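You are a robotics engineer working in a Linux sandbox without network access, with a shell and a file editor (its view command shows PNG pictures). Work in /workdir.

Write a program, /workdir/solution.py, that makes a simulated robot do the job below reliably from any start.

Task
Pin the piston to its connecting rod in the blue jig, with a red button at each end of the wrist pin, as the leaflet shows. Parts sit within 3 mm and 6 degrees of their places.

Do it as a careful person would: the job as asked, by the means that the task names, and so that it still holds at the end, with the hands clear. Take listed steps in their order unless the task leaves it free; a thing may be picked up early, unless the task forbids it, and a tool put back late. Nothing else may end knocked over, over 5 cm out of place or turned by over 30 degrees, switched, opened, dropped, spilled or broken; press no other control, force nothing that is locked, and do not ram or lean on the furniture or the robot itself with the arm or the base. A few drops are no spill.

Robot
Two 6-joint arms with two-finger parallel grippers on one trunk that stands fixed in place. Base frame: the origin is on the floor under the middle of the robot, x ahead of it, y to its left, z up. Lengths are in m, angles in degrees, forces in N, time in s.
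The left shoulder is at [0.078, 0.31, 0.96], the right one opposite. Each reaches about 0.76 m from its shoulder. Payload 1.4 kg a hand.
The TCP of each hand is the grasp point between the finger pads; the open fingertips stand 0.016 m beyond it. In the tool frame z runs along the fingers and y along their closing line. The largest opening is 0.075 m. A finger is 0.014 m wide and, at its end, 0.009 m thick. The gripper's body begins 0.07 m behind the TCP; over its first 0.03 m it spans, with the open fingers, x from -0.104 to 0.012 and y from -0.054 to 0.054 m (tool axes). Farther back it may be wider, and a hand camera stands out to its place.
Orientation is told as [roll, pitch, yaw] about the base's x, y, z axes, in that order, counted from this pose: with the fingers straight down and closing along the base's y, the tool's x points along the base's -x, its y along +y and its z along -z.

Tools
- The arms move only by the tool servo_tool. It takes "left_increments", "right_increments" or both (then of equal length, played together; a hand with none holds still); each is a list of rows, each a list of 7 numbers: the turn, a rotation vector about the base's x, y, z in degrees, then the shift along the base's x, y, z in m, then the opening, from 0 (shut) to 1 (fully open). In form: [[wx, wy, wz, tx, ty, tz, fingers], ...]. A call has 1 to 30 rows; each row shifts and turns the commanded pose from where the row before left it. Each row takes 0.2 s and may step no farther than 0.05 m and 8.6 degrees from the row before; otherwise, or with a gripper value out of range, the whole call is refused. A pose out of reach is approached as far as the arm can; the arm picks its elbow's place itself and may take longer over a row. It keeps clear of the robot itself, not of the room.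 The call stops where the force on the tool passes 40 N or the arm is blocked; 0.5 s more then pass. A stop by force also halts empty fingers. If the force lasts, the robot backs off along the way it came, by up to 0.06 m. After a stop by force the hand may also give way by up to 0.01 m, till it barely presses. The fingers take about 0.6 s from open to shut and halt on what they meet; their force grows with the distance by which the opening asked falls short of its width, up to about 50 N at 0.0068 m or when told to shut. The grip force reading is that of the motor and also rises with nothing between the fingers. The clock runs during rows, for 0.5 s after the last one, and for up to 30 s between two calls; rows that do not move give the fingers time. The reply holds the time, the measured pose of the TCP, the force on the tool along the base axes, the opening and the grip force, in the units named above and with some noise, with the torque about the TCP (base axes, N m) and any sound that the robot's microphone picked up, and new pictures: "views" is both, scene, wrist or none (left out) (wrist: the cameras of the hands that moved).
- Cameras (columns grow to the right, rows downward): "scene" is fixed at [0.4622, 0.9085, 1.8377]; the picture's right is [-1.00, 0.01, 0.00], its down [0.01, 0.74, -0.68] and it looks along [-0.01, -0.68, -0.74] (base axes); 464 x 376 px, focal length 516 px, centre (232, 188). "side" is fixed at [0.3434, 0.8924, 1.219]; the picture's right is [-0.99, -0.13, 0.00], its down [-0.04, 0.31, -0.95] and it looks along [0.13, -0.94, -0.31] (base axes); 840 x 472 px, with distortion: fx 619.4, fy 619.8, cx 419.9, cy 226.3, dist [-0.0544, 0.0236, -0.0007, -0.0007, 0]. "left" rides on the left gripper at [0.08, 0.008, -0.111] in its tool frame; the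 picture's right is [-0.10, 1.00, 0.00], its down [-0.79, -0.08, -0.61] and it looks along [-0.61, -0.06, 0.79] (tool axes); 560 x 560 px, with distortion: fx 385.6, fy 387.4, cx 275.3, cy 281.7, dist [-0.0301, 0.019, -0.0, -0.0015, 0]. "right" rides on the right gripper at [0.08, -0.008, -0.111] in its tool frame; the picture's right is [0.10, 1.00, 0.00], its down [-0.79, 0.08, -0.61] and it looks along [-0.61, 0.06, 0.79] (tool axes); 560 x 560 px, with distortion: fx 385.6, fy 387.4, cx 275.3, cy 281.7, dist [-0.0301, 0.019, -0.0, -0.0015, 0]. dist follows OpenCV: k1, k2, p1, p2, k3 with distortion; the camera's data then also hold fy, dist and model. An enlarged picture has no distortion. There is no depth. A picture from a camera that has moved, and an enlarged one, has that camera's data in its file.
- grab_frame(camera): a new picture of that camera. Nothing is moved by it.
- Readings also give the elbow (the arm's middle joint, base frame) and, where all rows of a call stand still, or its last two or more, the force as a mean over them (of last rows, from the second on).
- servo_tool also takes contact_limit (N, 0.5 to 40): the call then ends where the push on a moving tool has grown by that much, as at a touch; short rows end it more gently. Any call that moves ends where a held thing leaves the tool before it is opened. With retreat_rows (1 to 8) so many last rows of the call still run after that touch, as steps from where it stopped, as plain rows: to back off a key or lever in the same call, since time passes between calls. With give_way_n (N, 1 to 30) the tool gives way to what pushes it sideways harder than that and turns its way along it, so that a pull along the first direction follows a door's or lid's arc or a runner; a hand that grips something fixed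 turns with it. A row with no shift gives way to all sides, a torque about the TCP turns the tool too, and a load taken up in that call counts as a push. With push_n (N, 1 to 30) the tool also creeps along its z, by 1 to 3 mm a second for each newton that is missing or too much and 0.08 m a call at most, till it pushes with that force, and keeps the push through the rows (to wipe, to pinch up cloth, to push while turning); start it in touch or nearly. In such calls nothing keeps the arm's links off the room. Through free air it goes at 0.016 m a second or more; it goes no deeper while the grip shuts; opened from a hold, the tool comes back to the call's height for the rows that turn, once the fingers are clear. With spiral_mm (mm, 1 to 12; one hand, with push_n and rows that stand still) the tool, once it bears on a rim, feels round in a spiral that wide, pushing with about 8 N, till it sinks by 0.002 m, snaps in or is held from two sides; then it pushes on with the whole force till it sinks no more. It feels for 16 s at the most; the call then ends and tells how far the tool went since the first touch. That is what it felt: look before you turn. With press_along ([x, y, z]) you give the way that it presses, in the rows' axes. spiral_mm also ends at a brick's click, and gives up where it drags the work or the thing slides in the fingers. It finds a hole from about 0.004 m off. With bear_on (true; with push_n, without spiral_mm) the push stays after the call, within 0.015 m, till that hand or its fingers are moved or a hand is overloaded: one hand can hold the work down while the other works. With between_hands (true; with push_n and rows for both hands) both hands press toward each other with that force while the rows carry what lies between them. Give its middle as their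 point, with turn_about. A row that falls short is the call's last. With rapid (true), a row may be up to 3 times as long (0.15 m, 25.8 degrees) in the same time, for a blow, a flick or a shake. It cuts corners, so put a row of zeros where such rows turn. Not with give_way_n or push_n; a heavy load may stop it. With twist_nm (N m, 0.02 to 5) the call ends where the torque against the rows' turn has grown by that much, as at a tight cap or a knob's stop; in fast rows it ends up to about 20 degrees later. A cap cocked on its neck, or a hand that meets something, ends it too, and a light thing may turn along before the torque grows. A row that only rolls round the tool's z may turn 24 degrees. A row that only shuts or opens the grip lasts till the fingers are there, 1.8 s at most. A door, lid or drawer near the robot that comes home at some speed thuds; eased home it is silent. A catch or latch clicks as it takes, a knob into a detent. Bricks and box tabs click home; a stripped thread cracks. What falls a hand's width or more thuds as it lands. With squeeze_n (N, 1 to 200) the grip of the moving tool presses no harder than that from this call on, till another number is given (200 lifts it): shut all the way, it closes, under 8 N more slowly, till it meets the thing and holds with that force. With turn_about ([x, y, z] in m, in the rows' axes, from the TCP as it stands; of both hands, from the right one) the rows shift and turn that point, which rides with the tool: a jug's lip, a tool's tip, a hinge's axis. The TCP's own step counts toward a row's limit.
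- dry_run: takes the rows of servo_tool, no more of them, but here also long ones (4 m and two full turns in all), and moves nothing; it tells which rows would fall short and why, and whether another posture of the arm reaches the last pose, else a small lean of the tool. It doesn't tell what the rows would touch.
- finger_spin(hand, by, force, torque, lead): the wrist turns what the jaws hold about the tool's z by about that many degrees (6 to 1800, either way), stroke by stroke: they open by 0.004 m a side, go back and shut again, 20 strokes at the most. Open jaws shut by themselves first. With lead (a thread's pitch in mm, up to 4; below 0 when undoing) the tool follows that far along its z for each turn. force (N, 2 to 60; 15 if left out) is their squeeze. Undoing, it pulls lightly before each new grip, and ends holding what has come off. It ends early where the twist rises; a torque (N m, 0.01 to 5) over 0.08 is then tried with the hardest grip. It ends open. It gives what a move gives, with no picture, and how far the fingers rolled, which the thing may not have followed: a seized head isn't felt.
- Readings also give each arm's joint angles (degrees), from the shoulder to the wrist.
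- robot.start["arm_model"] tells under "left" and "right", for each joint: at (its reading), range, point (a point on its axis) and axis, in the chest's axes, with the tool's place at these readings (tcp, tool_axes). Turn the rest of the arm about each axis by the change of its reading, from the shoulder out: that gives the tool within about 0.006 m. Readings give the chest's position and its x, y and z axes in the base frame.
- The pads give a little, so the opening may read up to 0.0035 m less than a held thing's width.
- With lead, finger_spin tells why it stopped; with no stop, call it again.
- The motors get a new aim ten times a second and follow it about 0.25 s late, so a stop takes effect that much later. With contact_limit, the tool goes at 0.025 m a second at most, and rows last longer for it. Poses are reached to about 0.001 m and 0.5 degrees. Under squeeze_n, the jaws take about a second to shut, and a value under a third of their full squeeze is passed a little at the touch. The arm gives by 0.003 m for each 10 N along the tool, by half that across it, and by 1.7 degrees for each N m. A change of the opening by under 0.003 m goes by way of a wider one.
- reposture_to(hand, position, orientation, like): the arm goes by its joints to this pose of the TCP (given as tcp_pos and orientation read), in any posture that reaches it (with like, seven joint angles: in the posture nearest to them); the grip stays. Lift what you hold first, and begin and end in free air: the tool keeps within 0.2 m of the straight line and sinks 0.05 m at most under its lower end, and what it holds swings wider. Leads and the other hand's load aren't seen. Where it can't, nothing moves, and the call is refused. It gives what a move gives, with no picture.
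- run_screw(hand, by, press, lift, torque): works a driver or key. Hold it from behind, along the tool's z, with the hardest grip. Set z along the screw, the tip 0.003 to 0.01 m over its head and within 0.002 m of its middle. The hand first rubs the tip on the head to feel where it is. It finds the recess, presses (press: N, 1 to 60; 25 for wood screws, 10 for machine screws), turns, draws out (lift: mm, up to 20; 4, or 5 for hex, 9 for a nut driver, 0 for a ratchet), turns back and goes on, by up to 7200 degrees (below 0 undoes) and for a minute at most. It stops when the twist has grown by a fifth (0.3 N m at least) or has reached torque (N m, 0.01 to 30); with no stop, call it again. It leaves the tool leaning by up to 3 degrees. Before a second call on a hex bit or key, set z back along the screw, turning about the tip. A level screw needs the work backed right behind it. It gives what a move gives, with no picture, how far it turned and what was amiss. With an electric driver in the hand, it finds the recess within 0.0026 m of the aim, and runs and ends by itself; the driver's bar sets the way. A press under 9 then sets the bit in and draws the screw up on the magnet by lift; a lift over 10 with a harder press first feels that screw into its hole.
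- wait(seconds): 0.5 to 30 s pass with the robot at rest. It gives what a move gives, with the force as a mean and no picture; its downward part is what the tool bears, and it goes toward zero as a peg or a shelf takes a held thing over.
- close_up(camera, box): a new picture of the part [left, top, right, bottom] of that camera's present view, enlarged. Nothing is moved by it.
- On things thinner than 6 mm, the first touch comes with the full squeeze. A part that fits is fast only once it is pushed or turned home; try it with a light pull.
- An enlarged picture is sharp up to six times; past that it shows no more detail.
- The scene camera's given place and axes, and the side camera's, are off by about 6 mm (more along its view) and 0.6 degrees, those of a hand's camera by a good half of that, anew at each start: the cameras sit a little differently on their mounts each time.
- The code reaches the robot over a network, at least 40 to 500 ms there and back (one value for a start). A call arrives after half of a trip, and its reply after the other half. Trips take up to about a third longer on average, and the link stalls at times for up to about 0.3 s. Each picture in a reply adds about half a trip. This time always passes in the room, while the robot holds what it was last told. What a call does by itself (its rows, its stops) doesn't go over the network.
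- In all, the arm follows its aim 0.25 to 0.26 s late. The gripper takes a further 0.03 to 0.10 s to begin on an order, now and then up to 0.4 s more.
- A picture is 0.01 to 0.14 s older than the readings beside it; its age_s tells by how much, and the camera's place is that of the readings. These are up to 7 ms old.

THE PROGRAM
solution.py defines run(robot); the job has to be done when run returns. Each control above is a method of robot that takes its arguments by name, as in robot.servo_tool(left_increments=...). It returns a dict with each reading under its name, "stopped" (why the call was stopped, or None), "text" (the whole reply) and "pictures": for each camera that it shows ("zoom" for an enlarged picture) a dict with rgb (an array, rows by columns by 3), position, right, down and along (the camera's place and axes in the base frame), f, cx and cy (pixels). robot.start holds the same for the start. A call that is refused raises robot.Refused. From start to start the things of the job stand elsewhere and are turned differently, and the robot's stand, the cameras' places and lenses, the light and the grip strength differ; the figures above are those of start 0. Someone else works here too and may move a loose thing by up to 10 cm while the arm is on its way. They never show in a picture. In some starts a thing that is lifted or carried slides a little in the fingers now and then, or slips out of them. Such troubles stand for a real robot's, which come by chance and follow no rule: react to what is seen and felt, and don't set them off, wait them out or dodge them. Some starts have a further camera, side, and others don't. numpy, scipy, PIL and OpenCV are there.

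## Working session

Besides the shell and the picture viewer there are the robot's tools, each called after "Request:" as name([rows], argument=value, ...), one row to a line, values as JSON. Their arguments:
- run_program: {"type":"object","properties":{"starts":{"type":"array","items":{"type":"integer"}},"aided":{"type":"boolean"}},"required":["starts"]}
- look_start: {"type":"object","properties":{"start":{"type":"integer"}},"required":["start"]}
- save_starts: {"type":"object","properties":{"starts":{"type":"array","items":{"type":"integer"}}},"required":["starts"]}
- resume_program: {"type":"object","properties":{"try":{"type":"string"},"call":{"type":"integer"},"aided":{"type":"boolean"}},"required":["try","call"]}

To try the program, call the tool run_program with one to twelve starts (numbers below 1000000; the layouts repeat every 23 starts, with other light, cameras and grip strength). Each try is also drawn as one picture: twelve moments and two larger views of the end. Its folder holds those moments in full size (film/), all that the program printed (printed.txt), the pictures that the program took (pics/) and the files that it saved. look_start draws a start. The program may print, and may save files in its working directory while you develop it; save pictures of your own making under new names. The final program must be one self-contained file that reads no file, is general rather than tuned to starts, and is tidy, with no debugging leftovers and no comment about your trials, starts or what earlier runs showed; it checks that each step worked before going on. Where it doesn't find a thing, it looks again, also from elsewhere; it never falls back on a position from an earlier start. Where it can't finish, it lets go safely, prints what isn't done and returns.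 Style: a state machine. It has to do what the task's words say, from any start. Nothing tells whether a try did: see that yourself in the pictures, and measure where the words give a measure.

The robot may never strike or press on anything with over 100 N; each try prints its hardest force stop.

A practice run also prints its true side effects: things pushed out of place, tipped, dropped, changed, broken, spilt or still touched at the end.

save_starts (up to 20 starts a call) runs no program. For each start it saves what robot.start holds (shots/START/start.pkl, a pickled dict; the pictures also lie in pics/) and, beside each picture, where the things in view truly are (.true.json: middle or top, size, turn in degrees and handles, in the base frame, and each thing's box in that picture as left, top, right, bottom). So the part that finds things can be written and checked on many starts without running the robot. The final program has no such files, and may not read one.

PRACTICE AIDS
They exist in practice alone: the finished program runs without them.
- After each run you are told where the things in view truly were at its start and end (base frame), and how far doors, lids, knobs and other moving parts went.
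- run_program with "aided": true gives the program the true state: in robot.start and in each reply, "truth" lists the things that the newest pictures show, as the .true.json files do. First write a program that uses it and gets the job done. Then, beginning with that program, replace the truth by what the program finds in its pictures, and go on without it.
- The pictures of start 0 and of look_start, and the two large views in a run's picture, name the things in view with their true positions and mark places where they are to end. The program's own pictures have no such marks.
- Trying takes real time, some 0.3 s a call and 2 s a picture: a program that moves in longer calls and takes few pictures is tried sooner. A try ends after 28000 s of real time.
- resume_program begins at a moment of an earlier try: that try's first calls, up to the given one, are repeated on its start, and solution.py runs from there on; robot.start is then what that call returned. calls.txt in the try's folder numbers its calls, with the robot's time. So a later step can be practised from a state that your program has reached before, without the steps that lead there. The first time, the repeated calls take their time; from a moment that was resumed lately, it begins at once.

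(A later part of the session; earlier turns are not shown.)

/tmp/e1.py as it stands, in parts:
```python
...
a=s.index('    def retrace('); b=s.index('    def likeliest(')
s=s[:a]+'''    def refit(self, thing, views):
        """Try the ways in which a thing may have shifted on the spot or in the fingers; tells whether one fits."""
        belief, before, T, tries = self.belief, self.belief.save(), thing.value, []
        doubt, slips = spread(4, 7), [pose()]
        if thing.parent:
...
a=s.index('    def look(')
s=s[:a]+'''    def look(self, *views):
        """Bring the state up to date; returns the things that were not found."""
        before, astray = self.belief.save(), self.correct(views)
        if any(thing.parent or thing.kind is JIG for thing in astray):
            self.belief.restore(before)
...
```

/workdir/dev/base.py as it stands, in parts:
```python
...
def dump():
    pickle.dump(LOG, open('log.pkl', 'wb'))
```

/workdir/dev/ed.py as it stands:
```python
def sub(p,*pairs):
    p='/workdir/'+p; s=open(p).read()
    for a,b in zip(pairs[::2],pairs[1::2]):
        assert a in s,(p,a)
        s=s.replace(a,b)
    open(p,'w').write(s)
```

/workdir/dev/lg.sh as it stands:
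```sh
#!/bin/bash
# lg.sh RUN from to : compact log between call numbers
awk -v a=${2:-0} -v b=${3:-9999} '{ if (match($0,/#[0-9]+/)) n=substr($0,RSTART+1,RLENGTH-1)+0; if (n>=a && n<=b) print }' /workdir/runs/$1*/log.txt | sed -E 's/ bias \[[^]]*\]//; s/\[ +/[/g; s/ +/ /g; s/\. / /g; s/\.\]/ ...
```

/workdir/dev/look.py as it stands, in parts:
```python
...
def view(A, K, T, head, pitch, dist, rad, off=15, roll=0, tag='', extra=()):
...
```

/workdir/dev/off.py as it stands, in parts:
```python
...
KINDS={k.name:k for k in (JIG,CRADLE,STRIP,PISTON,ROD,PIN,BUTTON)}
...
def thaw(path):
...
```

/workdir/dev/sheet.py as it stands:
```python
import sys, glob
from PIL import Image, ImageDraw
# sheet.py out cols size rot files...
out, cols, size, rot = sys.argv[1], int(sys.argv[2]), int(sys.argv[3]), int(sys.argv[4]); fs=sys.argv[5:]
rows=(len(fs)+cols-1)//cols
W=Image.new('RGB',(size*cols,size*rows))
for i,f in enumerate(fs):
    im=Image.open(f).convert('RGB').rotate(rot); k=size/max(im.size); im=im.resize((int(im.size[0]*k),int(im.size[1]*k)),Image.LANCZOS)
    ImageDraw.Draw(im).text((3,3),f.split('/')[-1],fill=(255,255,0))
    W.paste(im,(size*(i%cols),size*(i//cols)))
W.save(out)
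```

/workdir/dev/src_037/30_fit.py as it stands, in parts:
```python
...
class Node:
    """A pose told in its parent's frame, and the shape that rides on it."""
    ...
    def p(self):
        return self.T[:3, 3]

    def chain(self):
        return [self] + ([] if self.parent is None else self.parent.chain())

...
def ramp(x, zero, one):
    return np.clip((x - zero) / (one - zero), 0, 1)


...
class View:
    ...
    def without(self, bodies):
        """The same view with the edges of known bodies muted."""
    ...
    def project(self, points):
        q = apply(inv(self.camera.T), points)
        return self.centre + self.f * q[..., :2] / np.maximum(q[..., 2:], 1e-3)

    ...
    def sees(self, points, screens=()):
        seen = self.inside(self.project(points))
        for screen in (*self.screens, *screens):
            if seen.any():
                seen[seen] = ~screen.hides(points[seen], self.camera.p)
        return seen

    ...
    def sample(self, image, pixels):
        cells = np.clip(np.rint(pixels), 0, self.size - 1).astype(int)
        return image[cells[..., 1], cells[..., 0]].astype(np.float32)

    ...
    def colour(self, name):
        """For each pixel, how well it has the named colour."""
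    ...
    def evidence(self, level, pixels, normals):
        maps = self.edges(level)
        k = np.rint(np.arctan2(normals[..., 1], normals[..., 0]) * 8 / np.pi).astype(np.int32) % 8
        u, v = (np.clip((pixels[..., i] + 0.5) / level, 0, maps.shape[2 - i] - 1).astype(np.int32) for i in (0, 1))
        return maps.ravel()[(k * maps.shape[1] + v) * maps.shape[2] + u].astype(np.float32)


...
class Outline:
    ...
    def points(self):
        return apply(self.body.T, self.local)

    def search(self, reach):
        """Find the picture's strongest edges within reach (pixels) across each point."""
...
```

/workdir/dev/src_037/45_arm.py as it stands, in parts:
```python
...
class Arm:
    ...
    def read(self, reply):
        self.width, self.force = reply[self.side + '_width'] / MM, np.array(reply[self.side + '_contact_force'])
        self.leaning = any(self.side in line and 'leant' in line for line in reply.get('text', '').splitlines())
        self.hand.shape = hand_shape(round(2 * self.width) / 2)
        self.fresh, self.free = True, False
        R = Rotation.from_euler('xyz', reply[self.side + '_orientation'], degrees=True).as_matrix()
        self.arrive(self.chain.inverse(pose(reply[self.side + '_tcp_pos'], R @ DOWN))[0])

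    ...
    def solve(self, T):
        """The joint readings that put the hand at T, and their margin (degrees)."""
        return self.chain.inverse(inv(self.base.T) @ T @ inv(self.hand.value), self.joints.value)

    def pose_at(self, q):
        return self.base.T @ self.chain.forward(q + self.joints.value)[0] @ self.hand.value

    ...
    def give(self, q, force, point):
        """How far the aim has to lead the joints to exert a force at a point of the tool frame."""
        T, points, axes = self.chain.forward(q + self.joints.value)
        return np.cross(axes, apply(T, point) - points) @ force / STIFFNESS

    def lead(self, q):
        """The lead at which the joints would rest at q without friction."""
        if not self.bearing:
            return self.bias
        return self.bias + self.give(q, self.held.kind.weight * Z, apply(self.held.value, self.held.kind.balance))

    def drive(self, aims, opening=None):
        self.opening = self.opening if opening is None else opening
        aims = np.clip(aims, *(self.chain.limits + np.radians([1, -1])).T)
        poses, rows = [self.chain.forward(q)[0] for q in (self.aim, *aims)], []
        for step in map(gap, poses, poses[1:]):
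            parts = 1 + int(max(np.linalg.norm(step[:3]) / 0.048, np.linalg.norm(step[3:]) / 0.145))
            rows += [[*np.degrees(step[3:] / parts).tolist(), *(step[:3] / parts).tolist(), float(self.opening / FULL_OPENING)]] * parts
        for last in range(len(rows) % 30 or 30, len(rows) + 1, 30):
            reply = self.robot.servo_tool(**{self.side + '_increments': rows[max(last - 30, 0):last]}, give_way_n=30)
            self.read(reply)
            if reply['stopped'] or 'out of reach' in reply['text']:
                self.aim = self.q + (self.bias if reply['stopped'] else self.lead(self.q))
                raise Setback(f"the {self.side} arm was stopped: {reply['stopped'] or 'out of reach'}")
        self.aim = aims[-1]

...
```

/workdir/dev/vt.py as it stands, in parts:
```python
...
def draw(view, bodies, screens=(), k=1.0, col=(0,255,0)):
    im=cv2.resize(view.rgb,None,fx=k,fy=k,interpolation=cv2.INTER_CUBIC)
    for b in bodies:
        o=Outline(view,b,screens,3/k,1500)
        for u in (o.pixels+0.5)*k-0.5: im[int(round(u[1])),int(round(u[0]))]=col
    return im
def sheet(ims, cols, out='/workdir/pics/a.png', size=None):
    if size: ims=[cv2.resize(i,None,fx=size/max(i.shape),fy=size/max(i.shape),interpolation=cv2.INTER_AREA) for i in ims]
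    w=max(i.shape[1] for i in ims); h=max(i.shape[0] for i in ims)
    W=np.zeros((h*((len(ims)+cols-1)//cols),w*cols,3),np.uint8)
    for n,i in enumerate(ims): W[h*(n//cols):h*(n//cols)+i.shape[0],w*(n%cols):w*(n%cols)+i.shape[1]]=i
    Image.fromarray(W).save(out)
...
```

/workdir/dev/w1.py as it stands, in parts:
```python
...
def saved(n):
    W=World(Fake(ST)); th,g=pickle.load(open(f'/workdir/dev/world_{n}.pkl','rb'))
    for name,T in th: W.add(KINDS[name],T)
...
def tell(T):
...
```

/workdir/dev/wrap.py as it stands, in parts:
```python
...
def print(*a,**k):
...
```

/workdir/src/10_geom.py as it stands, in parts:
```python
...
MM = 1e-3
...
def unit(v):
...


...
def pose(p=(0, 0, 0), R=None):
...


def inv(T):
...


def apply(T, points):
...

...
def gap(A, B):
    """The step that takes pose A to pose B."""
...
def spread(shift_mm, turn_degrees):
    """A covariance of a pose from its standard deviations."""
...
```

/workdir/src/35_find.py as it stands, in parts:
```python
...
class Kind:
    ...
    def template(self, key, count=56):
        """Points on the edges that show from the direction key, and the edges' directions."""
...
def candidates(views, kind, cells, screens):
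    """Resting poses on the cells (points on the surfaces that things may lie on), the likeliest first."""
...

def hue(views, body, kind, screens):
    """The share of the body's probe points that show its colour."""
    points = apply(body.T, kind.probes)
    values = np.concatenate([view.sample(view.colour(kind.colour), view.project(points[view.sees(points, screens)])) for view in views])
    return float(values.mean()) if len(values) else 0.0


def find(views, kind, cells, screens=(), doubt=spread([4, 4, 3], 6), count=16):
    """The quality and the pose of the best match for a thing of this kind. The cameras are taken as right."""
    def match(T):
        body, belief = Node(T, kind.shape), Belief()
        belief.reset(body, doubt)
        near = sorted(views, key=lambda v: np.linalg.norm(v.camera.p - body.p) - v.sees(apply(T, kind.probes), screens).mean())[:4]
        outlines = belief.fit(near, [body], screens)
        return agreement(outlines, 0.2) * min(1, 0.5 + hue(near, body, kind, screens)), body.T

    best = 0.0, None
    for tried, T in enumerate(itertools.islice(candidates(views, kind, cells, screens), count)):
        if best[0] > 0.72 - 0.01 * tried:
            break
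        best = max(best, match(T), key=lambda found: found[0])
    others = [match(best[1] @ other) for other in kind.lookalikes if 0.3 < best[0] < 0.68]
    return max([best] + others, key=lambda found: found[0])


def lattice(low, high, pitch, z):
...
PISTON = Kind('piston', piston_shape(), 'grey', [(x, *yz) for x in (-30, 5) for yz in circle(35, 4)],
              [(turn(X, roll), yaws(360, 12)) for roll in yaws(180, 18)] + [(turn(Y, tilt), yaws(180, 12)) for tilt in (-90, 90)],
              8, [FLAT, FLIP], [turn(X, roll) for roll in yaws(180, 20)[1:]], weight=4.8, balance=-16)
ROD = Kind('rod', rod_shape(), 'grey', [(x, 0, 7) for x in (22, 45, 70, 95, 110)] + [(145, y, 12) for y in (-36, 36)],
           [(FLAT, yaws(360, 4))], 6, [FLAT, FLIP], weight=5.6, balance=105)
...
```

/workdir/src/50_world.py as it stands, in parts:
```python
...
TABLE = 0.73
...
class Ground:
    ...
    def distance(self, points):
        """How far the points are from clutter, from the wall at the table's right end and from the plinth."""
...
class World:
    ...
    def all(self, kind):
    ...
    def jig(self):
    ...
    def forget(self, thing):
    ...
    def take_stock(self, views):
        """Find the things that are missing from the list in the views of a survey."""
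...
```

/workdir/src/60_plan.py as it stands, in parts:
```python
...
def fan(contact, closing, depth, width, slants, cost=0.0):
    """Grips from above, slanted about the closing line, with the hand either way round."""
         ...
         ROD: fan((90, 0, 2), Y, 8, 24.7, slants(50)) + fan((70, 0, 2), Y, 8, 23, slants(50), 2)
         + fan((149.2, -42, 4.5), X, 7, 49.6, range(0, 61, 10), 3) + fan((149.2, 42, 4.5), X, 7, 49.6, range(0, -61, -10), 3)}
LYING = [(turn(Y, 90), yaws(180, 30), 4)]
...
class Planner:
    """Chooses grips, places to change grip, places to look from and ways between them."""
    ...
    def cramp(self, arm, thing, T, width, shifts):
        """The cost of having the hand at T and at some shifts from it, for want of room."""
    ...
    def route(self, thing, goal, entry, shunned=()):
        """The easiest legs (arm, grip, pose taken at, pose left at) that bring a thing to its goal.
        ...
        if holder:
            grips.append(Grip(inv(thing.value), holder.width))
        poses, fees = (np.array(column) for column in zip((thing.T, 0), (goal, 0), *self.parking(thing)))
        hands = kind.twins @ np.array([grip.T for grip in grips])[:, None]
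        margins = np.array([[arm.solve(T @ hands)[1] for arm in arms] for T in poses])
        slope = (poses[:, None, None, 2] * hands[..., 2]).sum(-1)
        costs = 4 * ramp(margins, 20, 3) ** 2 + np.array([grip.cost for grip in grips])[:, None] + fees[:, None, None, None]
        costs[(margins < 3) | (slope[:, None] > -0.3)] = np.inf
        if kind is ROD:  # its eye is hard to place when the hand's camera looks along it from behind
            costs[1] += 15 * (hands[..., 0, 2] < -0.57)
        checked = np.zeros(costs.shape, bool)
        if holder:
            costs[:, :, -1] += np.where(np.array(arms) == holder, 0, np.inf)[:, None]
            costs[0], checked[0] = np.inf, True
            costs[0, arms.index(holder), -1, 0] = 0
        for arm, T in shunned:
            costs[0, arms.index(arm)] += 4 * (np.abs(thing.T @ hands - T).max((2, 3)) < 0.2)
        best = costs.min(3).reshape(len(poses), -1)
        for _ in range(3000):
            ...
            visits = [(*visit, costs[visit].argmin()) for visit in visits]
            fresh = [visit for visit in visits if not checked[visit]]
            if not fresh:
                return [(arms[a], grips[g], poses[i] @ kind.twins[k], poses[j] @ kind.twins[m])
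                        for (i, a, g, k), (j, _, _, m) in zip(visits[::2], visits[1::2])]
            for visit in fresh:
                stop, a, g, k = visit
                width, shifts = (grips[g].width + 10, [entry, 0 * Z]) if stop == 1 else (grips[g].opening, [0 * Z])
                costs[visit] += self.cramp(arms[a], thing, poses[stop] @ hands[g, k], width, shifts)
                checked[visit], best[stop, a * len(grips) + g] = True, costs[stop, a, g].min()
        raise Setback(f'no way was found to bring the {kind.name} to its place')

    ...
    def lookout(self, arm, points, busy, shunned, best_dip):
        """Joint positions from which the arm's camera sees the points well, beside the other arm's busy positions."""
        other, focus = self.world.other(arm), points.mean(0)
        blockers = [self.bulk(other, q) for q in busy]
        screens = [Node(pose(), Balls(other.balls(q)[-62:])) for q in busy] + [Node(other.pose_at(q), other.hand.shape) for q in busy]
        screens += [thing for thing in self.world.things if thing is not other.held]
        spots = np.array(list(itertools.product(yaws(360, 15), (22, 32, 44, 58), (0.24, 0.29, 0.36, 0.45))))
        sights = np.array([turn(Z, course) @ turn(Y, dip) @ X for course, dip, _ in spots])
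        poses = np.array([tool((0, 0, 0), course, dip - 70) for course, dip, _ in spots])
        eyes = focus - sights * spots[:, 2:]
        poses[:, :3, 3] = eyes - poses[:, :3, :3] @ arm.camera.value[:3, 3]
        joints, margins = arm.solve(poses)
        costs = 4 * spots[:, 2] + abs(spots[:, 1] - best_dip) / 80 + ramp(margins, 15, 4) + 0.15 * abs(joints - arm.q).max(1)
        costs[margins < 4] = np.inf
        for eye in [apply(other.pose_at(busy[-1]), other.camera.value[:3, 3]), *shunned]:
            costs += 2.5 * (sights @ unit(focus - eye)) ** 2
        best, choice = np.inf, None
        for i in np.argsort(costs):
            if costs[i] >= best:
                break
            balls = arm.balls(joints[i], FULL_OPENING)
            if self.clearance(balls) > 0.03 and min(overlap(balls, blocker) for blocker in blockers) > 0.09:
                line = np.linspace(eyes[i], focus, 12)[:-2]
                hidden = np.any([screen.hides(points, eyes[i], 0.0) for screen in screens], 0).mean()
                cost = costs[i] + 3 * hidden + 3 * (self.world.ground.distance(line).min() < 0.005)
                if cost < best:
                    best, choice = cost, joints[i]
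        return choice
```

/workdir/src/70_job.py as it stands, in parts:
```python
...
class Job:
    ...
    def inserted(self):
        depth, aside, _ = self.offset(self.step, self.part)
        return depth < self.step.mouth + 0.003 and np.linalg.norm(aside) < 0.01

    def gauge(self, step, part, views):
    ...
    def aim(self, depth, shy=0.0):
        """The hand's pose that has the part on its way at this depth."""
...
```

```bash
cd /workdir; grep -E "!!|>> Setback" runs/03[2-8]*/log.txt runs/015*/log.txt runs/016*/log.txt runs/024*/log.txt 2>/dev/null | grep -v blocked | sed -E 's#runs/##; s#/log.txt:##' | cut -c1-170 | head -90
```

```text
034_start119  >> Setback: the piston is not where it was expected.
034_start119  >> Setback: the piston is not where it was expected.
034_start119  >> Setback: the piston did not find its way in.
034_start119   !! 359 stopped in row 16 (left hand): the held thing left the tool; the commanded pose is now the measured one None
034_start119  >> Setback: the left arm was stopped: stopped in row 16 (left hand): the held thing left the tool; the commanded pose is now the measured one.
036_start140  >> Setback: the button has moved.
036_start140  >> Setback: the piston does not sit right.
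036_start143   !! 93 stopped in row 15 (left hand): the held thing left the tool; the commanded pose is now the measured one None
036_start143  >> Setback: the left arm was stopped: stopped in row 15 (left hand): the held thing left the tool; the commanded pose is now the measured one.
036_start143  >> Setback: the pin is not where it was expected.
036_start144  >> Setback: the button has moved.
036_start144  >> Setback: the piston did not find its way in.
036_start144  >> Setback: the rod does not sit right.
036_start144  >> Setback: the button did not find its way in.
036_start150  >> Setback: no piston was found.
036_start150  >> Setback: no piston was found.
036_start150  >> Setback: no piston was found.
036_start150  >> Setback: the right arm was stopped: out of reach.
036_start150  >> Setback: no piston was found.
036_start150  >> Setback: no piston was found.
037_start164  >> Setback: the button has moved.
037_start164  >> Setback: the rod does not sit right.
037_start164  >> Setback: the rod does not sit right.
037_start164  >> Setback: the rod does not sit right.
037_start164  >> Setback: the rod does not sit right.
037_start164  >> Setback: the rod does not sit right.
037_start164  >> Setback: the rod does not sit right.
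037_start168  >> Setback: the button is not where it was expected.
037_start168  >> Setback: the button does not sit right.
037_start168  >> Setback: the fingers missed the button.
037_start168  >> Setback: the fingers missed the button.
037_start168  >> Setback: the fingers missed the button.
037_start168  >> Setback: the fingers missed the button.
037_start168  >> Setback: the fingers missed the button.
037_start169  >> Setback: the piston has moved.
037_start169  >> Setback: the piston did not find its way in.
037_start169  >> Setback: the piston is stuck.
037_start169  >> Setback: the piston did not find its way in.
037_start169  >> Setback: the piston is stuck.
037_start171  >> Setback: the button has moved.
037_start174  >> Setback: the rod is not where it was expected.
037_start176   !! 103 stopped in row 23 (left hand): the held thing left the tool; the commanded pose is now the measured one None
037_start176  >> Setback: the left arm was stopped: stopped in row 23 (left hand): the held thing left the tool; the commanded pose is now the measured one.
038_start187  >> Setback: the button has moved.
038_start187   !! 159 stopped in row 15 (right hand): the held thing left the tool; the commanded pose is now the measured one None
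038_start187  >> Setback: the right arm was stopped: stopped in row 15 (right hand): the held thing left the tool; the commanded pose is now the measured one.
038_start191   !! 163 stopped in row 20 (right hand): the held thing left the tool; the commanded pose is now the measured one None
038_start191  >> Setback: the right arm was stopped: stopped in row 20 (right hand): the held thing left the tool; the commanded pose is now the measured one.
038_start191  >> Setback: no rod was found.
038_start191  >> Setback: no rod was found.
038_start191  >> Setback: no rod was found.
038_start191  >> Setback: no rod was found.
038_start191  >> Setback: no rod was found.
038_start191  >> Setback: no rod was found.
038_start191  >> Setback: no rod was found.
038_start191  >> Setback: no rod was found.
038_start191  >> Setback: no rod was found.
038_start200  >> Setback: the pin is stuck.
038_start203  >> Setback: the piston did not find its way in.
038_start203   !! 186 stopped in row 14 (right hand): the held thing left the tool; the commanded pose is now the measured one None
038_start203  >> Setback: the right arm was stopped: stopped in row 14 (right hand): the held thing left the tool; the commanded pose is now the measured one.
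038_start204  >> Setback: the rod does not sit right.
016_start100  >> Setback: the piston did not go in.
016_start99  >> Setback: the button does not sit right.
024_start100   !! 120 stopped in row 12 (left hand): the held thing left the tool; the commanded pose is now the measured one None
024_start100  >> Setback: the left arm was stopped: stopped in row 12 (left hand): the held thing left the tool; the commanded pose is now the measured one.
024_start95  >> Setback: the button did not go in.
024_start96  >> Setback: the button did not go in.
024_start99  >> Setback: the piston does not sit right.
```

```bash
cd /workdir; ls runs/038_start191 | head -400 | tr '\n' ' ' | cut -c1-1500; echo; grep -E "^==|>>|!!|TEXT|LOST|route|stock" runs/038_start191/log.txt | cut -c1-330 | sed -n 20,48p; cat dev/u11.py dev/u18.py
```

```text
calls.txt cp_0.pkl cp_108.pkl cp_109.pkl cp_124.pkl cp_136.pkl cp_142.pkl cp_144.pkl cp_158.pkl cp_159.pkl cp_163.pkl cp_164.pkl cp_198.pkl cp_232.pkl cp_264.pkl cp_298.pkl cp_330.pkl cp_364.pkl cp_38.pkl cp_396.pkl cp_430.pkl cp_462.pkl cp_53.pkl cp_54.pkl cp_69.pkl cp_87.pkl cp_93.pkl cp_95.pkl film film.png lk_042.pkl lk_044.pkl lk_046.pkl lk_048.pkl lk_050.pkl lk_054.pkl lk_064.pkl lk_066.pkl lk_069.pkl lk_072.pkl lk_075.pkl lk_078.pkl lk_081.pkl lk_084.pkl lk_087.pkl lk_090.pkl lk_095.pkl lk_102.pkl lk_104.pkl lk_106.pkl lk_109.pkl lk_119.pkl lk_121.pkl lk_124.pkl lk_127.pkl lk_130.pkl lk_133.pkl lk_136.pkl lk_139.pkl lk_144.pkl lk_147.pkl lk_149.pkl lk_151.pkl lk_153.pkl lk_155.pkl lk_159.pkl log.txt moves.txt pics printed.txt solution.py start.pkl sv_038.pkl sv_198.pkl sv_232.pkl sv_264.pkl sv_298.pkl sv_330.pkl sv_364.pkl sv_396.pkl sv_430.pkl sv_462.pkl truth.json v038_0s.jpg v038_1s.jpg v038_2s.jpg v038_3s.jpg v038_4s.jpg v038_5s.jpg v038_6s.jpg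 v038_7s.jpg v038_8s.jpg v038_9s.jpg v042_0.jpg v044_0.jpg v046_0.jpg v048_0.jpg v050_0.jpg v054_0.jpg v064_0.jpg v064_1.jpg v066_0.jpg v066_1.jpg v069_0.jpg v069_1.jpg v072_0.jpg v072_1.jpg v075_0.jpg v075_1.jpg v078_0.jpg v078_1.jpg v081_0.jpg v081_1.jpg v084_0.jpg v084_1.jpg v087_0.jpg v087_1.jpg v090_0.jpg v090_1.jpg v095_0.jpg v095_1.jpg v102_0.jpg v104_0.jpg v106_0.jpg v109_0.jpg v119_0.jpg v119_1.jpg v121_0.jpg v121_1.jpg v124_0.jpg v124_1.jpg v127_0.jpg v127_1.jpg v130_0.jpg v130_1.jpg v133_0.jpg v133_1.jpg v136_0.jpg

== check #142 t=490 cpu=105 step 1
== choose #144 t=490 cpu=106 step 2
== fetch #144 t=490 cpu=106 step 2
  route 1.1s r w50 (0.41 -0.15 lean 40 to 74)->(0.51 0.03 lean 40 to 0)
== carry #158 t=535 cpu=109 step 2
  route 0.7s r w52 (0.41 -0.15 lean 39 to 73)->(0.51 0.03 lean 42 to -1)
== present #159 t=535 cpu=111 step 2
   !! 163 stopped in row 20 (right hand): the held thing left the tool; the commanded pose is now the measured one None
   TEXT 163 stopped in row 20 (right hand): the held thing left the tool; the commanded pose is now the measured one
  >> Setback: the right arm was stopped: stopped in row 20 (right hand): the held thing left the tool; the commanded pose is now the measured one.
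== recover #163 t=561 cpu=113 step 2
== survey #164 t=563 cpu=113 step 2
  stock 34s jig [554.7 178.6 729.5] up0; strip [405.  159.1 730.8] up0; piston [554.3 178.8 793.5] up0; cradle [405.3 304.  729.8] up0; button [554.2 178.7 753.9] up1; button [451.1 212.1 740.5] up87; pin [320.8 104.6 760.2] up0;
== choose #198 t=696 cpu=135 step 2
  >> Setback: no rod was found.
== recover #198 t=696 cpu=135 step 2
== survey #198 t=696 cpu=135 step 2
  stock 50s jig [554.5 178.5 729.5] up0; strip [404.8 159.1 730.9] up0; piston [553.9 178.5 793.6] up0; cradle [405.4 304.  729.7] up0; button [554.  178.6 753.9] up1; button [451.  212.1 740.4] up87; pin [320.5 104.8 760.2] up0;
== choose #232 t=834 cpu=154 step 2
  >> Setback: no rod was found.
== recover #232 t=834 cpu=154 step 2
== survey #232 t=834 cpu=154 step 2
  stock 71s jig [554.3 178.5 729.5] up0; strip [404.5 159.4 730.9] up0; piston [553.7 178.6 793.5] up0; cradle [405.3 304.3 729.8] up0; button [553.8 178.6 753.9] up1; button [450.9 212.3 740.4] up87; pin [320.2 105.2 760. ] up0;
== choose #264 t=973 cpu=179 step 2
  >> Setback: no rod was found.
== recover #264 t=973 cpu=179 step 2
== survey #264 t=973 cpu=179 step 2
  stock 48s jig [554.1 178.4 729.5] up0; strip [404.4 159.3 730.9] up0; piston [553.5 178.5 793.6] up0; cradle [405.2 304.2 729.7] up0; button [553.6 178.5 753.9] up1; button [450.7 212.2 740.3] up87; pin [320.1 105.  759.9] up0;
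== choose #298 t=1114 cpu=202 step 2
exec(open('/workdir/dev/off.py').read())
_find=find
def find(v,k,*a,**kw):
    r=_find(v,k,*a,**kw)
    if k is not JIG: Q.append(f'{r[0]:.2f}')
    return r
for a in sys.argv[1:]:
    Q=[]
    n,which=int(a.rstrip('b')),int(a.endswith('b'))
    W,views,truth=survey_data(n,which); t=time.process_time()
    try: W.take_stock(views)
    except Setback as e: print(a,e); continue
    save_stage(W,views,truth,a)
    line=f'{a} L{n%23} {time.process_time()-t:.0f}s'
    for b in W.things:
        os_=[o for o in (Outline(v,b,W.things) for v in views) if len(o)>8]
        for o in os_: o.search(3)
        e=terr(b,truth); e=0 if e is None else np.linalg.norm(e)
        line+=f' | {b.kind.name[:3]} {agreement(os_):.2f}'+(f' WRONG {e:.0f}' if e>22 else '')
    for k,c in ((PISTON,1),(ROD,1),(PIN,1),(BUTTON,2),(CRADLE,1),(STRIP,1)):
        if len(W.all(k))<c: line+=' | NO '+k.name
    print(line.replace(' 0.',' .'),' find',*[q[1:] for q in Q],flush=True)
    G=W.ground; m=np.dstack([np.clip((G.room<0).sum(2)*20,0,255),G.bare*70+G.open*70,G.footprints(W.things)*255]).astype(np.uint8)[::-1,::-1]
    sheet([draw(v,W.things,W.things)[::-1,::-1][120:] for v in views]+[cv2.resize(m,None,fx=4.8,fy=4.8,interpolation=0)],3,f'/workdir/pics/det_{a}.png')
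    if not which: pickle.dump(([(b.kind.name,b.T) for b in W.things],G.__dict__),open(f'/workdir/dev/world_{n}.pkl','wb'))
exec(open('/workdir/dev/off.py').read())
# u18.py RUN N kind x y : why is a thing not found
J,views=thaw(f'/workdir/runs/{sys.argv[1]}*/sv_{int(sys.argv[2]):03d}.pkl'); W=J.world
K=KINDS[sys.argv[3]]; p=np.array([float(sys.argv[4]),float(sys.argv[5]),TABLE])
for v in views: W.correct([v])
W.ground=g=Ground(views,W.things)
cells=W.cells(K,W.things); print('nearest cell',np.linalg.norm(cells-p,axis=1).min()*1e3,len(cells))
around=p+ring(circle(min(K.shape.radius,0.06)+0.012,10),0)
print('covered',g.read(g.covered,around).mean(),'open',g.read(g.open,p[None]),'clutter',g.read(g.clutter,p[None]))
for i,T in enumerate(itertools.islice(candidates(views,K,cells,W.things),16)): print(i,T[:3,3]*1e3)
near=lattice(p[:2]-0.03,p[:2]+0.03,K.pitch,TABLE)
q,T=find(views,K,near,W.things); print('forced',q,T[:3,3]*1e3)
im=np.dstack([g.bare,g.covered,g.clutter]).astype(np.uint8)*200; im[~g.open]//=3
cv2.imwrite('/workdir/pics/a.png',cv2.resize(im[::-1,::-1],None,fx=8,fy=8,interpolation=cv2.INTER_NEAREST))
```

```bash
cd /workdir; python3 dev/sheet.py pics/a.png 4 400 0 runs/038_start191/v198_[0-9]s.jpg; for r in 034_start119:350:362 036_start143:88:96 037_start176:95:106 038_start187:150:162 038_start191:150:165 038_start203:178:188 024_start100:112:122; do IFS=: read a b c <<< $r; echo "## $a"; W=150 dev/lg.sh $a $b $c | grep -E "^==|move|!!|way" | tail -6; done
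```

```text
## 034_start119
 move #359 l want [0 0 50] left [-1.4 1.5 -1.8] 0.8d F [1 0.3 -0.4] w0.0
== recover #359 t=1195 cpu=262 step 3
== survey #360 t=1197 cpu=262 step 3
 way l 0.1s to (0.24 0.33 lean 12 to 0) n1 lack 0
 move #362 l want [-146.9 223.1 171.4] left [-1 -0.7 0.2] 0.4d F [-1.8 0.2 -1.1] w74.8
 way r 0.1s to (0.24 -0.33 lean 12 to -0) n1 lack 0
## 036_start143
 !! 93 stopped in row 15 (left hand): the held thing left the tool; the commanded pose is now the measured one None
 move #93 l want [0 0 50] left [7.8 -5.9 -12.9] 2.9d F [-2.5 2 0.4] w0.1
== recover #93 t=351 cpu=122 step 1
 move #95 l want [2.3 -2.3 13.6] left [1.7 -1.3 0.3] 0.3d F [-0.1 -0.3 -0.2] w0.1
== survey #95 t=358 cpu=122 step 1
 way l 0.1s to (0.24 0.33 lean 12 to 0) n1 lack 0
## 037_start176
 move #103 l want [180 -53 5.8] left [40.1 -23.9 -39.5] 22.8d F [3.1 -1.2 0.7] w0.2
== recover #103 t=388 cpu=106 step 1
== survey #104 t=390 cpu=107 step 1
 way l 0.1s to (0.24 0.33 lean 12 to 0) n1 lack 0
 move #106 l want [-308.6 104.7 73.1] left [1.3 0.3 -2.5] 0.4d F [-0.8 0.4 -0.6] w75.1
 way r 0.2s to (0.24 -0.33 lean 12 to -0) n1 lack 0
## 038_start187
 move #159 r want [0 0 50] left [-7.1 -2.3 -3.2] 1.7d F [-0.2 -0.3 0.2] w0.0
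== recover #159 t=623 cpu=123 step 2
== survey #160 t=626 cpu=123 step 2
 way r 0.2s to (0.24 -0.33 lean 12 to 0) n1 lack 0
 move #162 r want [-133.4 -166.9 201.5] left [0.9 0.2 0 ] 0.5d F [-0.6 0.7 0 ] w74.6
 way l 0.2s to (0.24 0.33 lean 12 to 0) n1 lack 0
## 038_start191
 way r 1.5s to (0.51 -0.02 lean 42 to -1) n3 lack 4
 !! 163 stopped in row 20 (right hand): the held thing left the tool; the commanded pose is now the measured one None
 move #163 r want [98.9 125.3 29 ] left [17.7 55.8 -59.7] 34.0d F [-1 0.1 0.4] w0.3
== recover #163 t=561 cpu=113 step 2
== survey #164 t=563 cpu=113 step 2
 way r 0.3s to (0.24 -0.33 lean 12 to 0) n1 lack 0
## 038_start203
 move #183 r want [-1 0.4 -18.2] left [-0.1 1.8 -1.1] 0.2d F [-0.6 -0.1 1.1] w38.7
 !! 186 stopped in row 14 (right hand): the held thing left the tool; the commanded pose is now the measured one None
 move #186 r want [0 0 50] left [-10.1 -0.4 -1.3] 2.3d F [3.3 -0.8 -0.1] w0.0
== recover #186 t=536 cpu=134 step 2
== survey #187 t=539 cpu=134 step 2
 way r 0.2s to (0.24 -0.33 lean 12 to -0) n1 lack 0
## 024_start100
 way l 0.9s to (0.42 -0.28 lean 60 to -90) n1 lack 51
 way r 0.1s to (0.22 -0.42 lean 5 to -0) n1 lack 0
 move #119 r want [-169.5 -472.4 168.8] left [-5.3 9.6 2.4] 0.4d F [0.6 0.1 0.8] w74.8
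 way l 0.7s to (0.42 -0.28 lean 60 to -90) n5 lack 0
 !! 120 stopped in row 12 (left hand): the held thing left the tool; the commanded pose is now the measured one None
 move #120 l want [46.6 -598.1 31.3] left [52.1 -604.2 -0.9] 96.8d F [-1.6 0.2 0.2] w0.0
```

View /workdir/pics/a.png

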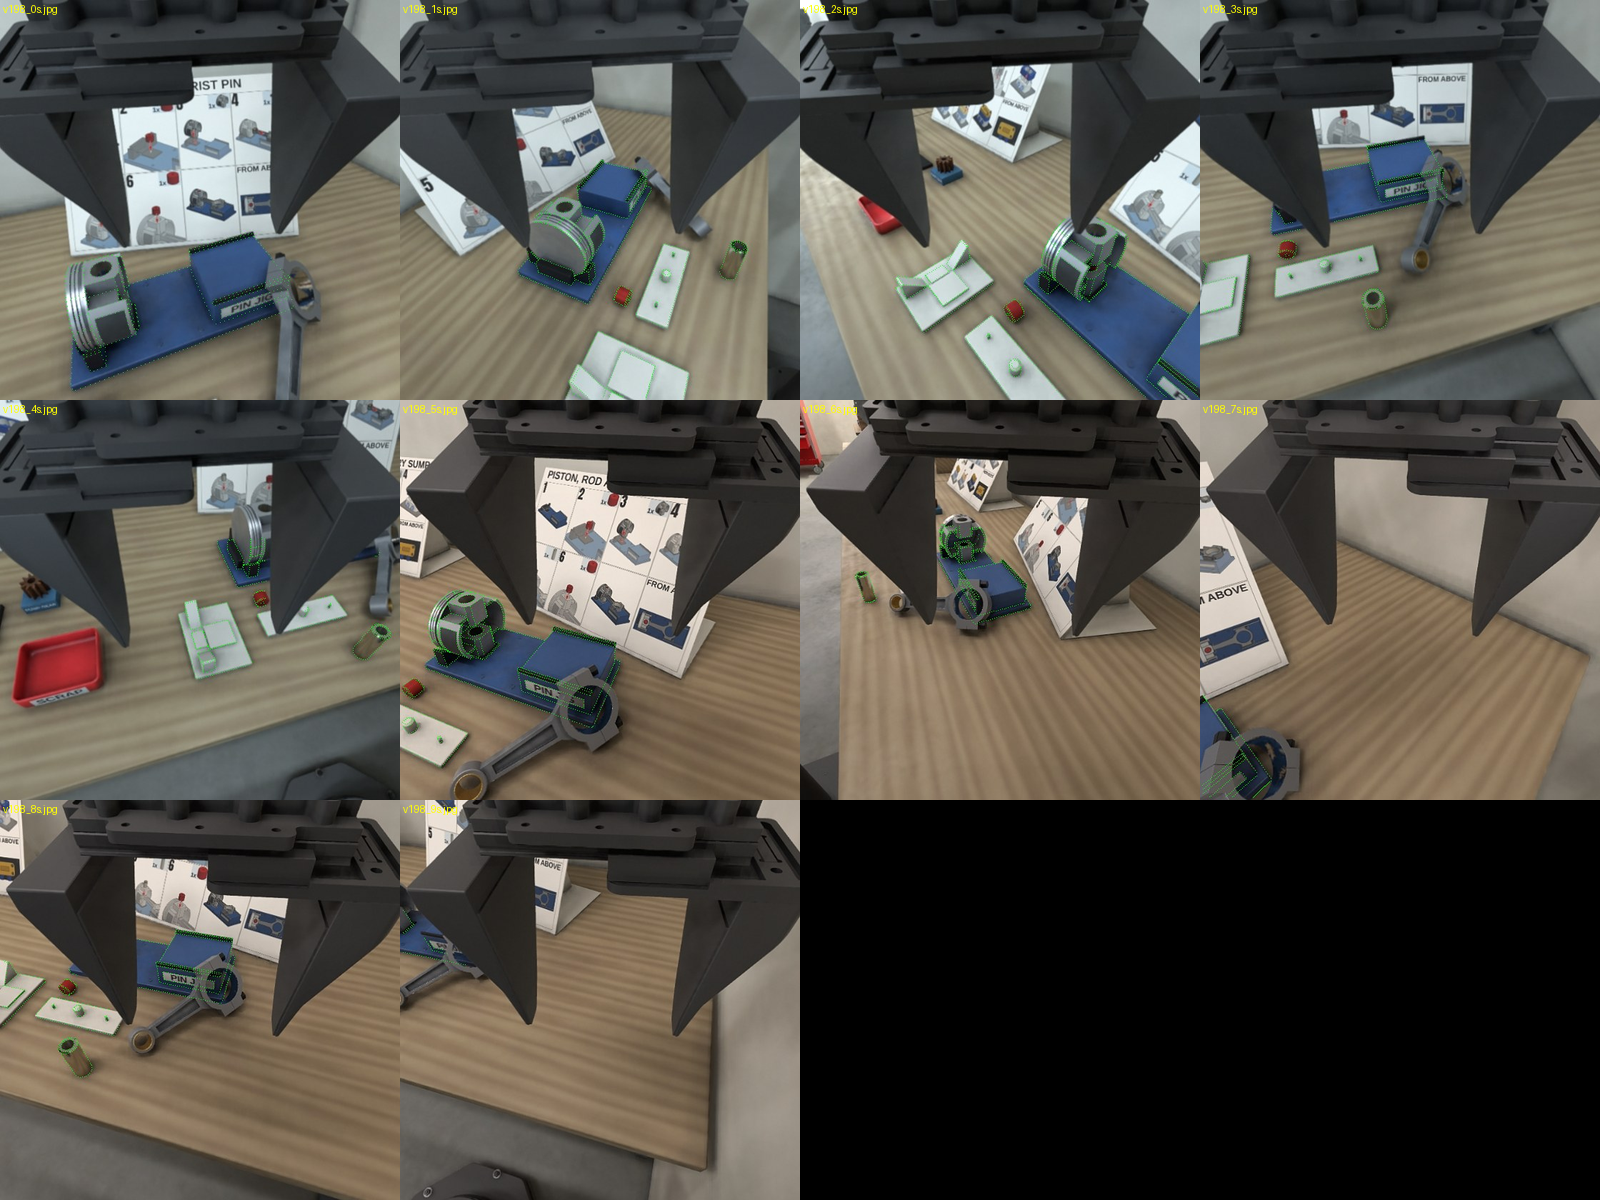

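```bash
cd /workdir; export OMP_NUM_THREADS=1; rm -rf dev/src_038; cp -r src dev/src_038; cat > /tmp/e.py <<'E'
import sys; sys.path.insert(0,'dev')
from ed import sub
sub('src/45_arm.py',"""    def lead(self, q):
""","""    def sag(self, q, weight, point):
        \"\"\"How far a weight at a point of the tool frame makes the hand hang from its aim.\"\"\"
        return np.linalg.norm(gap(self.pose_at(q), self.pose_at(q + self.give(q, weight * Z, point)))[:3])

    def lead(self, q):
""",
"""                self.aim = self.q + (self.bias if reply['stopped'] else self.lead(self.q))
""","""                self.read(self.robot.wait(seconds=1))
                self.aim = self.q + (self.bias if reply['stopped'] and self.touching else self.lead(self.q))
""")
sub('src/60_plan.py',"""         + fan((149.2, -42, 4.5), X, 7, 49.6, range(0, 61, 10), 3) + fan((149.2, 42, 4.5), X, 7, 49.6, range(0, -61, -10), 3)}""",
"""         + [grip for g in (1, -1) for grip in fan((149.2, -42 * g, 4.5), X, 7, 49.6, g * np.array([0, 10, 20, 30, 35, 40, 50]), 3)]}""",
"""        if kind is ROD:  # its eye is hard to place when the hand's camera looks along it from behind
            costs[1] += 15 * (hands[..., 0, 2] < -0.57)
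""","""        if kind is ROD:  # its eye is hard to watch for a camera that looks along it from behind, or past an arm that reaches across
            across = np.array([(arm.chain.points[0] - goal[:3, 3]) @ goal[:3, 0] < 0 for arm in arms])
            costs[1] += 15 * (hands[..., 0, 2] < -0.57) + 10 * across[:, None, None]
""",
"""                costs[visit] += self.cramp(arms[a], thing, poses[stop] @ hands[g, k], width, shifts)
""","""                T = poses[stop] @ hands[g, k]
                sag = arms[a].sag(arms[a].solve(T)[0], kind.weight, apply(inv(hands[g, k]), kind.balance))
                costs[visit] += self.cramp(arms[a], thing, T, width, shifts) + 6 * ramp(sag, 0.048, 0.064) ** 2
""",
"(0.24, 0.29, 0.36, 0.45)","(0.24, 0.29, 0.36, 0.45, 0.55)")
sub('src/70_job.py',"np.linalg.norm(aside) < 0.01\n","np.linalg.norm(aside) < (0.04 if self.part.kind is ROD else 0.01)\n")
E
python3 /tmp/e.py; cat > dev/w6.py <<'E'
exec(open('/workdir/dev/w1.py').read().split("if __name__")[0])
for n in map(int,sys.argv[1:]):
    W=saved(n); P=Planner(W); J=W.jig.T; print(n,'L',n%23,J[:2,3].round(2),end=' ')
    for things,z,entry in ((W.all(PISTON),64.8,25*Z),(W.all(ROD),63.7,50*X)):
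        th=things[0]; t=time.time()
        try:
            legs=P.route(th,J@pose(z*MM*Z),J[:3,:3]@entry*MM)
            print(' ',th.kind.name[:3],' | '.join(f'{a.side[0]} w{g.width:.0f} {tell(A@g.T)}>{tell(Bp@g.T)} s{1e3*a.sag(a.solve(Bp@g.T)[0],th.kind.weight,apply(inv(g.T),th.kind.balance)):.0f} m{a.solve(Bp@g.T)[1]:.0f}' for a,g,A,Bp in legs),flush=True,end=';')
        except Setback as e: print('  ',th.kind.name,e,th.p,end='')
        th.value=J@pose(z*MM*Z)
    print()
E
timeout 550 python3 dev/w6.py $(seq 92 114)
```

```text
92 L 0 [0.61 0.03]   pis r w57 54>30 s24 m54 | l w57 50>50 s45 m29;  rod r w25 0h>0h s19 m21 | r w50 30>30 s48 m30;
93 L 1 [0.61 0.12]   pis l w57 2>0h s14 m17 | l w57 40>40 s40 m30;  rod r w25 10>10 s20 m27 | r w50 35>35 s54 m19;
94 L 2 [0.62 0.03]   pis l w57 30h>60 s43 m38 | r w57 60>60 s52 m19;  rod r w50 30>30 s49 m27;
95 L 3 [0.56 0.08]   pis l w57 45>30h s30 m12 | l w57 30>30 s31 m25;  rod r w25 0>0h s16 m33 | r w50 35>35 s50 m49;
96 L 4 [0.6  0.07]   pis l w57 29>30 s34 m8;  rod r w50 30>30 s48 m27;
97 L 5 [0.56 0.08]   pis l w38 20h>70 s42 m37 | l w57 30>30 s31 m26;  rod r w50 35>35 s50 m49;
98 L 6 [0.57 0.02]   pis l w57 14>20 s22 m35 | r w57 50>50 s44 m25;  rod r w50 36>35 s49 m59;
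99 L 7 [0.56 0.18]   pis l w57 20>20 s24 m24;  rod r w50 35>35 s52 m23;
100 L 8 [0.52 0.07]   pis l w57 40h>50 s21 m14 | l w57 20>20 s24 m23;  rod r w25 30>30 s30 m14;
101 L 9 [0.62 0.03]   pis l w57 50>50 s46 m24;  rod r w50 30>30 s49 m27;
102 L 10 [0.57 0.02]   pis l w38 30h>60 s39 m38 | l w57 40>40 s38 m28;  rod r w50 35>35 s49 m60;
103 L 11 [0.51 0.07]   pis l w38 53>30 s22 m22;  rod r w25 10h>10h s15 m31 | r w25 30>30 s30 m20;
104 L 12 [0.57 0.13]   pis l w57 40>20h s27 m17 | l w57 30>30 s31 m31;  rod r w50 30>30 s48 m23;
105 L 13 [0.52 0.02]   pis l w38 50>40h s28 m22 | l w57 30>30 s30 m30;  rod r w25 20>20 s25 m15;
106 L 14 [0.62 0.13]   pis l w57 41>40 s40 m28;  rod r w50 36>35 s55 m15;
107 L 15 [0.56 0.03]   pis l w57 20>20 s22 m35 | r w57 50>50 s44 m24;  rod r w50 30>30 s45 m49;
108 L 16 [0.6  0.07]   pis l w57 41>40 s40 m25;  rod r w50 31>30 s48 m28;
109 L 17 [0.56 0.13]   pis l w57 21>20 s25 m16;  rod r w50 31>30 s48 m27;
110 L 18 [0.56 0.12]   pis l w57 20>30 s31 m33;  rod r w25 0>0h s16 m39 | r w50 35>35 s51 m37;
111 L 19 [ 0.5  -0.03]   pis r w38 50>40h s33 m8;  rod r w23 0>0h s22 m8;
112 L 20 [0.6  0.17]   pis l w57 20>20 s27 m5;  rod r w25 1h>0h s15 m45 | r w50 40>40 s57 m19;
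113 L 21 [0.62 0.11]   pis l w57 10h>0h s21 m19 | l w57 40>40 s41 m25;  rod r w25 30>30 s16 m31 | r w50 35>35 s54 m18;
114 L 22 [0.52 0.17]   pis l w57 10>0h s19 m20 | l w57 10>10 s18 m20;  rod r w50 35>35 s48 m39;
```

```bash
cd /workdir; export OMP_NUM_THREADS=1; cat > /tmp/e.py <<'E'
import sys; sys.path.insert(0,'dev')
from ed import sub
sub('src/35_find.py',"""def hue(views, body, kind, screens):
""","""def match_poses(view, kind, middles, turns, blur):
    \"\"\"How well each of any poses fits the view's edges and colours, give or take blur.\"\"\"
    sight = np.einsum('kij,ki->kj', turns, unit(view.camera.p - middles))
    keys, which = np.unique(np.rint(3 * sight).astype(int), axis=0, return_inverse=True)
    points, tangents = np.array([kind.template(tuple(key)) for key in keys])[which.ravel()].swapaxes(0, 1) @ turns.swapaxes(1, 2)
    origins = (middles - turns @ kind.shape.middle)[:, None]
    pixels = view.project(origins + points)
    normals = (view.project(origins + points + MM * tangents) - pixels)[..., ::-1] * [1, -1]
    level = int(np.clip(np.rint(blur * view.f / np.linalg.norm(view.camera.p - middles.mean(0))), 2, 8))
    probes = view.project(origins + kind.probes @ turns.swapaxes(1, 2))
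    return view.evidence(level, pixels, normals).mean(1) + 0.4 * view.sample(view.colour(kind.colour), probes).mean(1)


def tumbled(views, kind, spots, screens):
    \"\"\"Poses at any slant for a thing that has fallen onto others, with its middle near one of the spots; the likeliest first.\"\"\"
    views, random = [view.without(screens) for view in views], np.random.default_rng(0)
    seen = np.array([view.sees(spots, screens) for view in views])
    tones = np.array([view.sample(view.colour(kind.colour), view.project(spots)) for view in views])
    likely = (seen * tones).sum(0) > np.maximum(0.6 * seen.sum(0), 1.2)
    middles, seen = spots[likely], seen[:, likely]
    if not likely.any():
        return
    turns, corners = np.tile(np.eye(3), (len(middles), 1, 1)), kind.shape.corners[::1 + len(kind.shape.corners) // 100] - kind.shape.middle
    for count, kept, shift, slant in ((200000, 600, 0.5, 3), (30000, 300, 0.6, 0.12), (15000, 150, 0.35, 0.06), (6000, 3000, 0.2, 0.03)):
        parents = random.integers(len(middles), size=count)
        middles, seen = middles[parents] + random.normal(0, shift * kind.pitch, (count, 3)), seen[:, parents]
        turns = Rotation.from_quat(random.normal([0, 0, 0, 1], slant / 2, (count, 4))).as_matrix() @ turns[parents]
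        rise = middles[:, 2] + (turns[:, 2] @ corners.T).min(1) - TABLE
        score, weight = np.where((rise > -0.006) & (rise < 0.06), 0, -np.inf), np.full(count, 0.6)
        for i in np.argsort(-seen.mean(1))[:5]:
            for batch in np.array_split(np.flatnonzero(seen[i] & (score > -np.inf)), 1 + count // 20000):
                if len(batch):
                    score[batch] += match_poses(views[i], kind, middles[batch], turns[batch], 1.5 * shift * kind.pitch)
                    weight[batch] += 1
        best = np.argsort(-score / weight)[:kept]
        middles, turns, seen = middles[best], turns[best], seen[:, best]
    while len(middles):
        yield pose(middles[0] - turns[0] @ kind.shape.middle, turns[0])
        alike = np.einsum('kij,til,tlj->kt', turns, np.broadcast_to(turns[0], kind.twins[:, :3, :3].shape), kind.twins[:, :3, :3]).max(1) > 2.9
        others = ~alike | (np.linalg.norm(middles - middles[0], axis=1) > 1.5 * kind.pitch)
        middles, turns = middles[others], turns[others]


def hue(views, body, kind, screens):
""",
"def find(views, kind, cells, screens=(), doubt=spread([4, 4, 3], 6), count=16):","def find(views, kind, cells, screens=(), doubt=spread([4, 4, 3], 6), count=16, search=candidates):",
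"itertools.islice(candidates(views, kind, cells, screens), count)","itertools.islice(search(views, kind, cells, screens), count)")
E
python3 /tmp/e.py; cat > dev/z1.py <<'E'
exec(open('/workdir/dev/off.py').read())
# z1.py RUN N kind x y : tumbled search
J,views=thaw(f'/workdir/runs/{sys.argv[1]}*/sv_{int(sys.argv[2]):03d}.pkl'); W=J.world
K=KINDS[sys.argv[3]]; p=np.array([float(sys.argv[4]),float(sys.argv[5])])
W.take_stock(views)
for t in W.all(K):
    if np.linalg.norm(t.p[:2]-p)<0.2 and not t.fitted: print('was',t.p*1e3); W.forget(t)
t0=time.process_time()
spots=np.vstack([lattice(p-0.15,p+0.15,K.pitch,TABLE+z) for z in np.arange(0.008,0.09,K.pitch)])
spots=spots[np.min([t.distance(spots) for t in W.things],0)>0.004]
print(len(spots),time.process_time()-t0)
G=list(itertools.islice(tumbled(views,K,spots,W.things),8))
for T in G: print(apply(T,K.shape.middle)*1e3,Rotation.from_matrix(T[:3,:3]).as_euler('xyz',degrees=True).round())
print(time.process_time()-t0)
q,T=find(views,K,spots,W.things,search=lambda *a:iter(G)); print('found',q,apply(T,K.shape.middle)*1e3,Rotation.from_matrix(T[:3,:3]).as_euler('xyz',degrees=True).round())
b=Node(T,K.shape)
sheet([draw(v,[b],W.things)[::-1,::-1][120:] for v in views[:9]],3,'/workdir/pics/a.png')
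pickle.dump(T,open('/tmp/T.pkl','wb'))
E
timeout 550 python3 dev/z1.py 038_start191 198 rod 0.47 -0.02
```

```text
32502 0.5559357320000018
[442.656 -10.491 762.212] [ 51.  -6. -36.]
[442.308 -10.239 757.435] [ 26. -11. -37.]
[436.336  -9.224 768.706] [ 52.  -9. -37.]
[ 573.157 -107.697  821.33 ] [169. -41. 179.]
[444.094 -10.127 747.781] [ 16.  -3. -34.]
[443.836 -13.467 766.312] [ 32.  -6. -35.]
[443.188 -10.833 767.249] [-109.  -10.  -40.]
[434.104 -18.054 770.132] [-141.   -4.  -31.]
19.043043445000002
found 0.7193510053428214 [442.367 -11.088 762.18 ] [ 51. -10. -37.]
```

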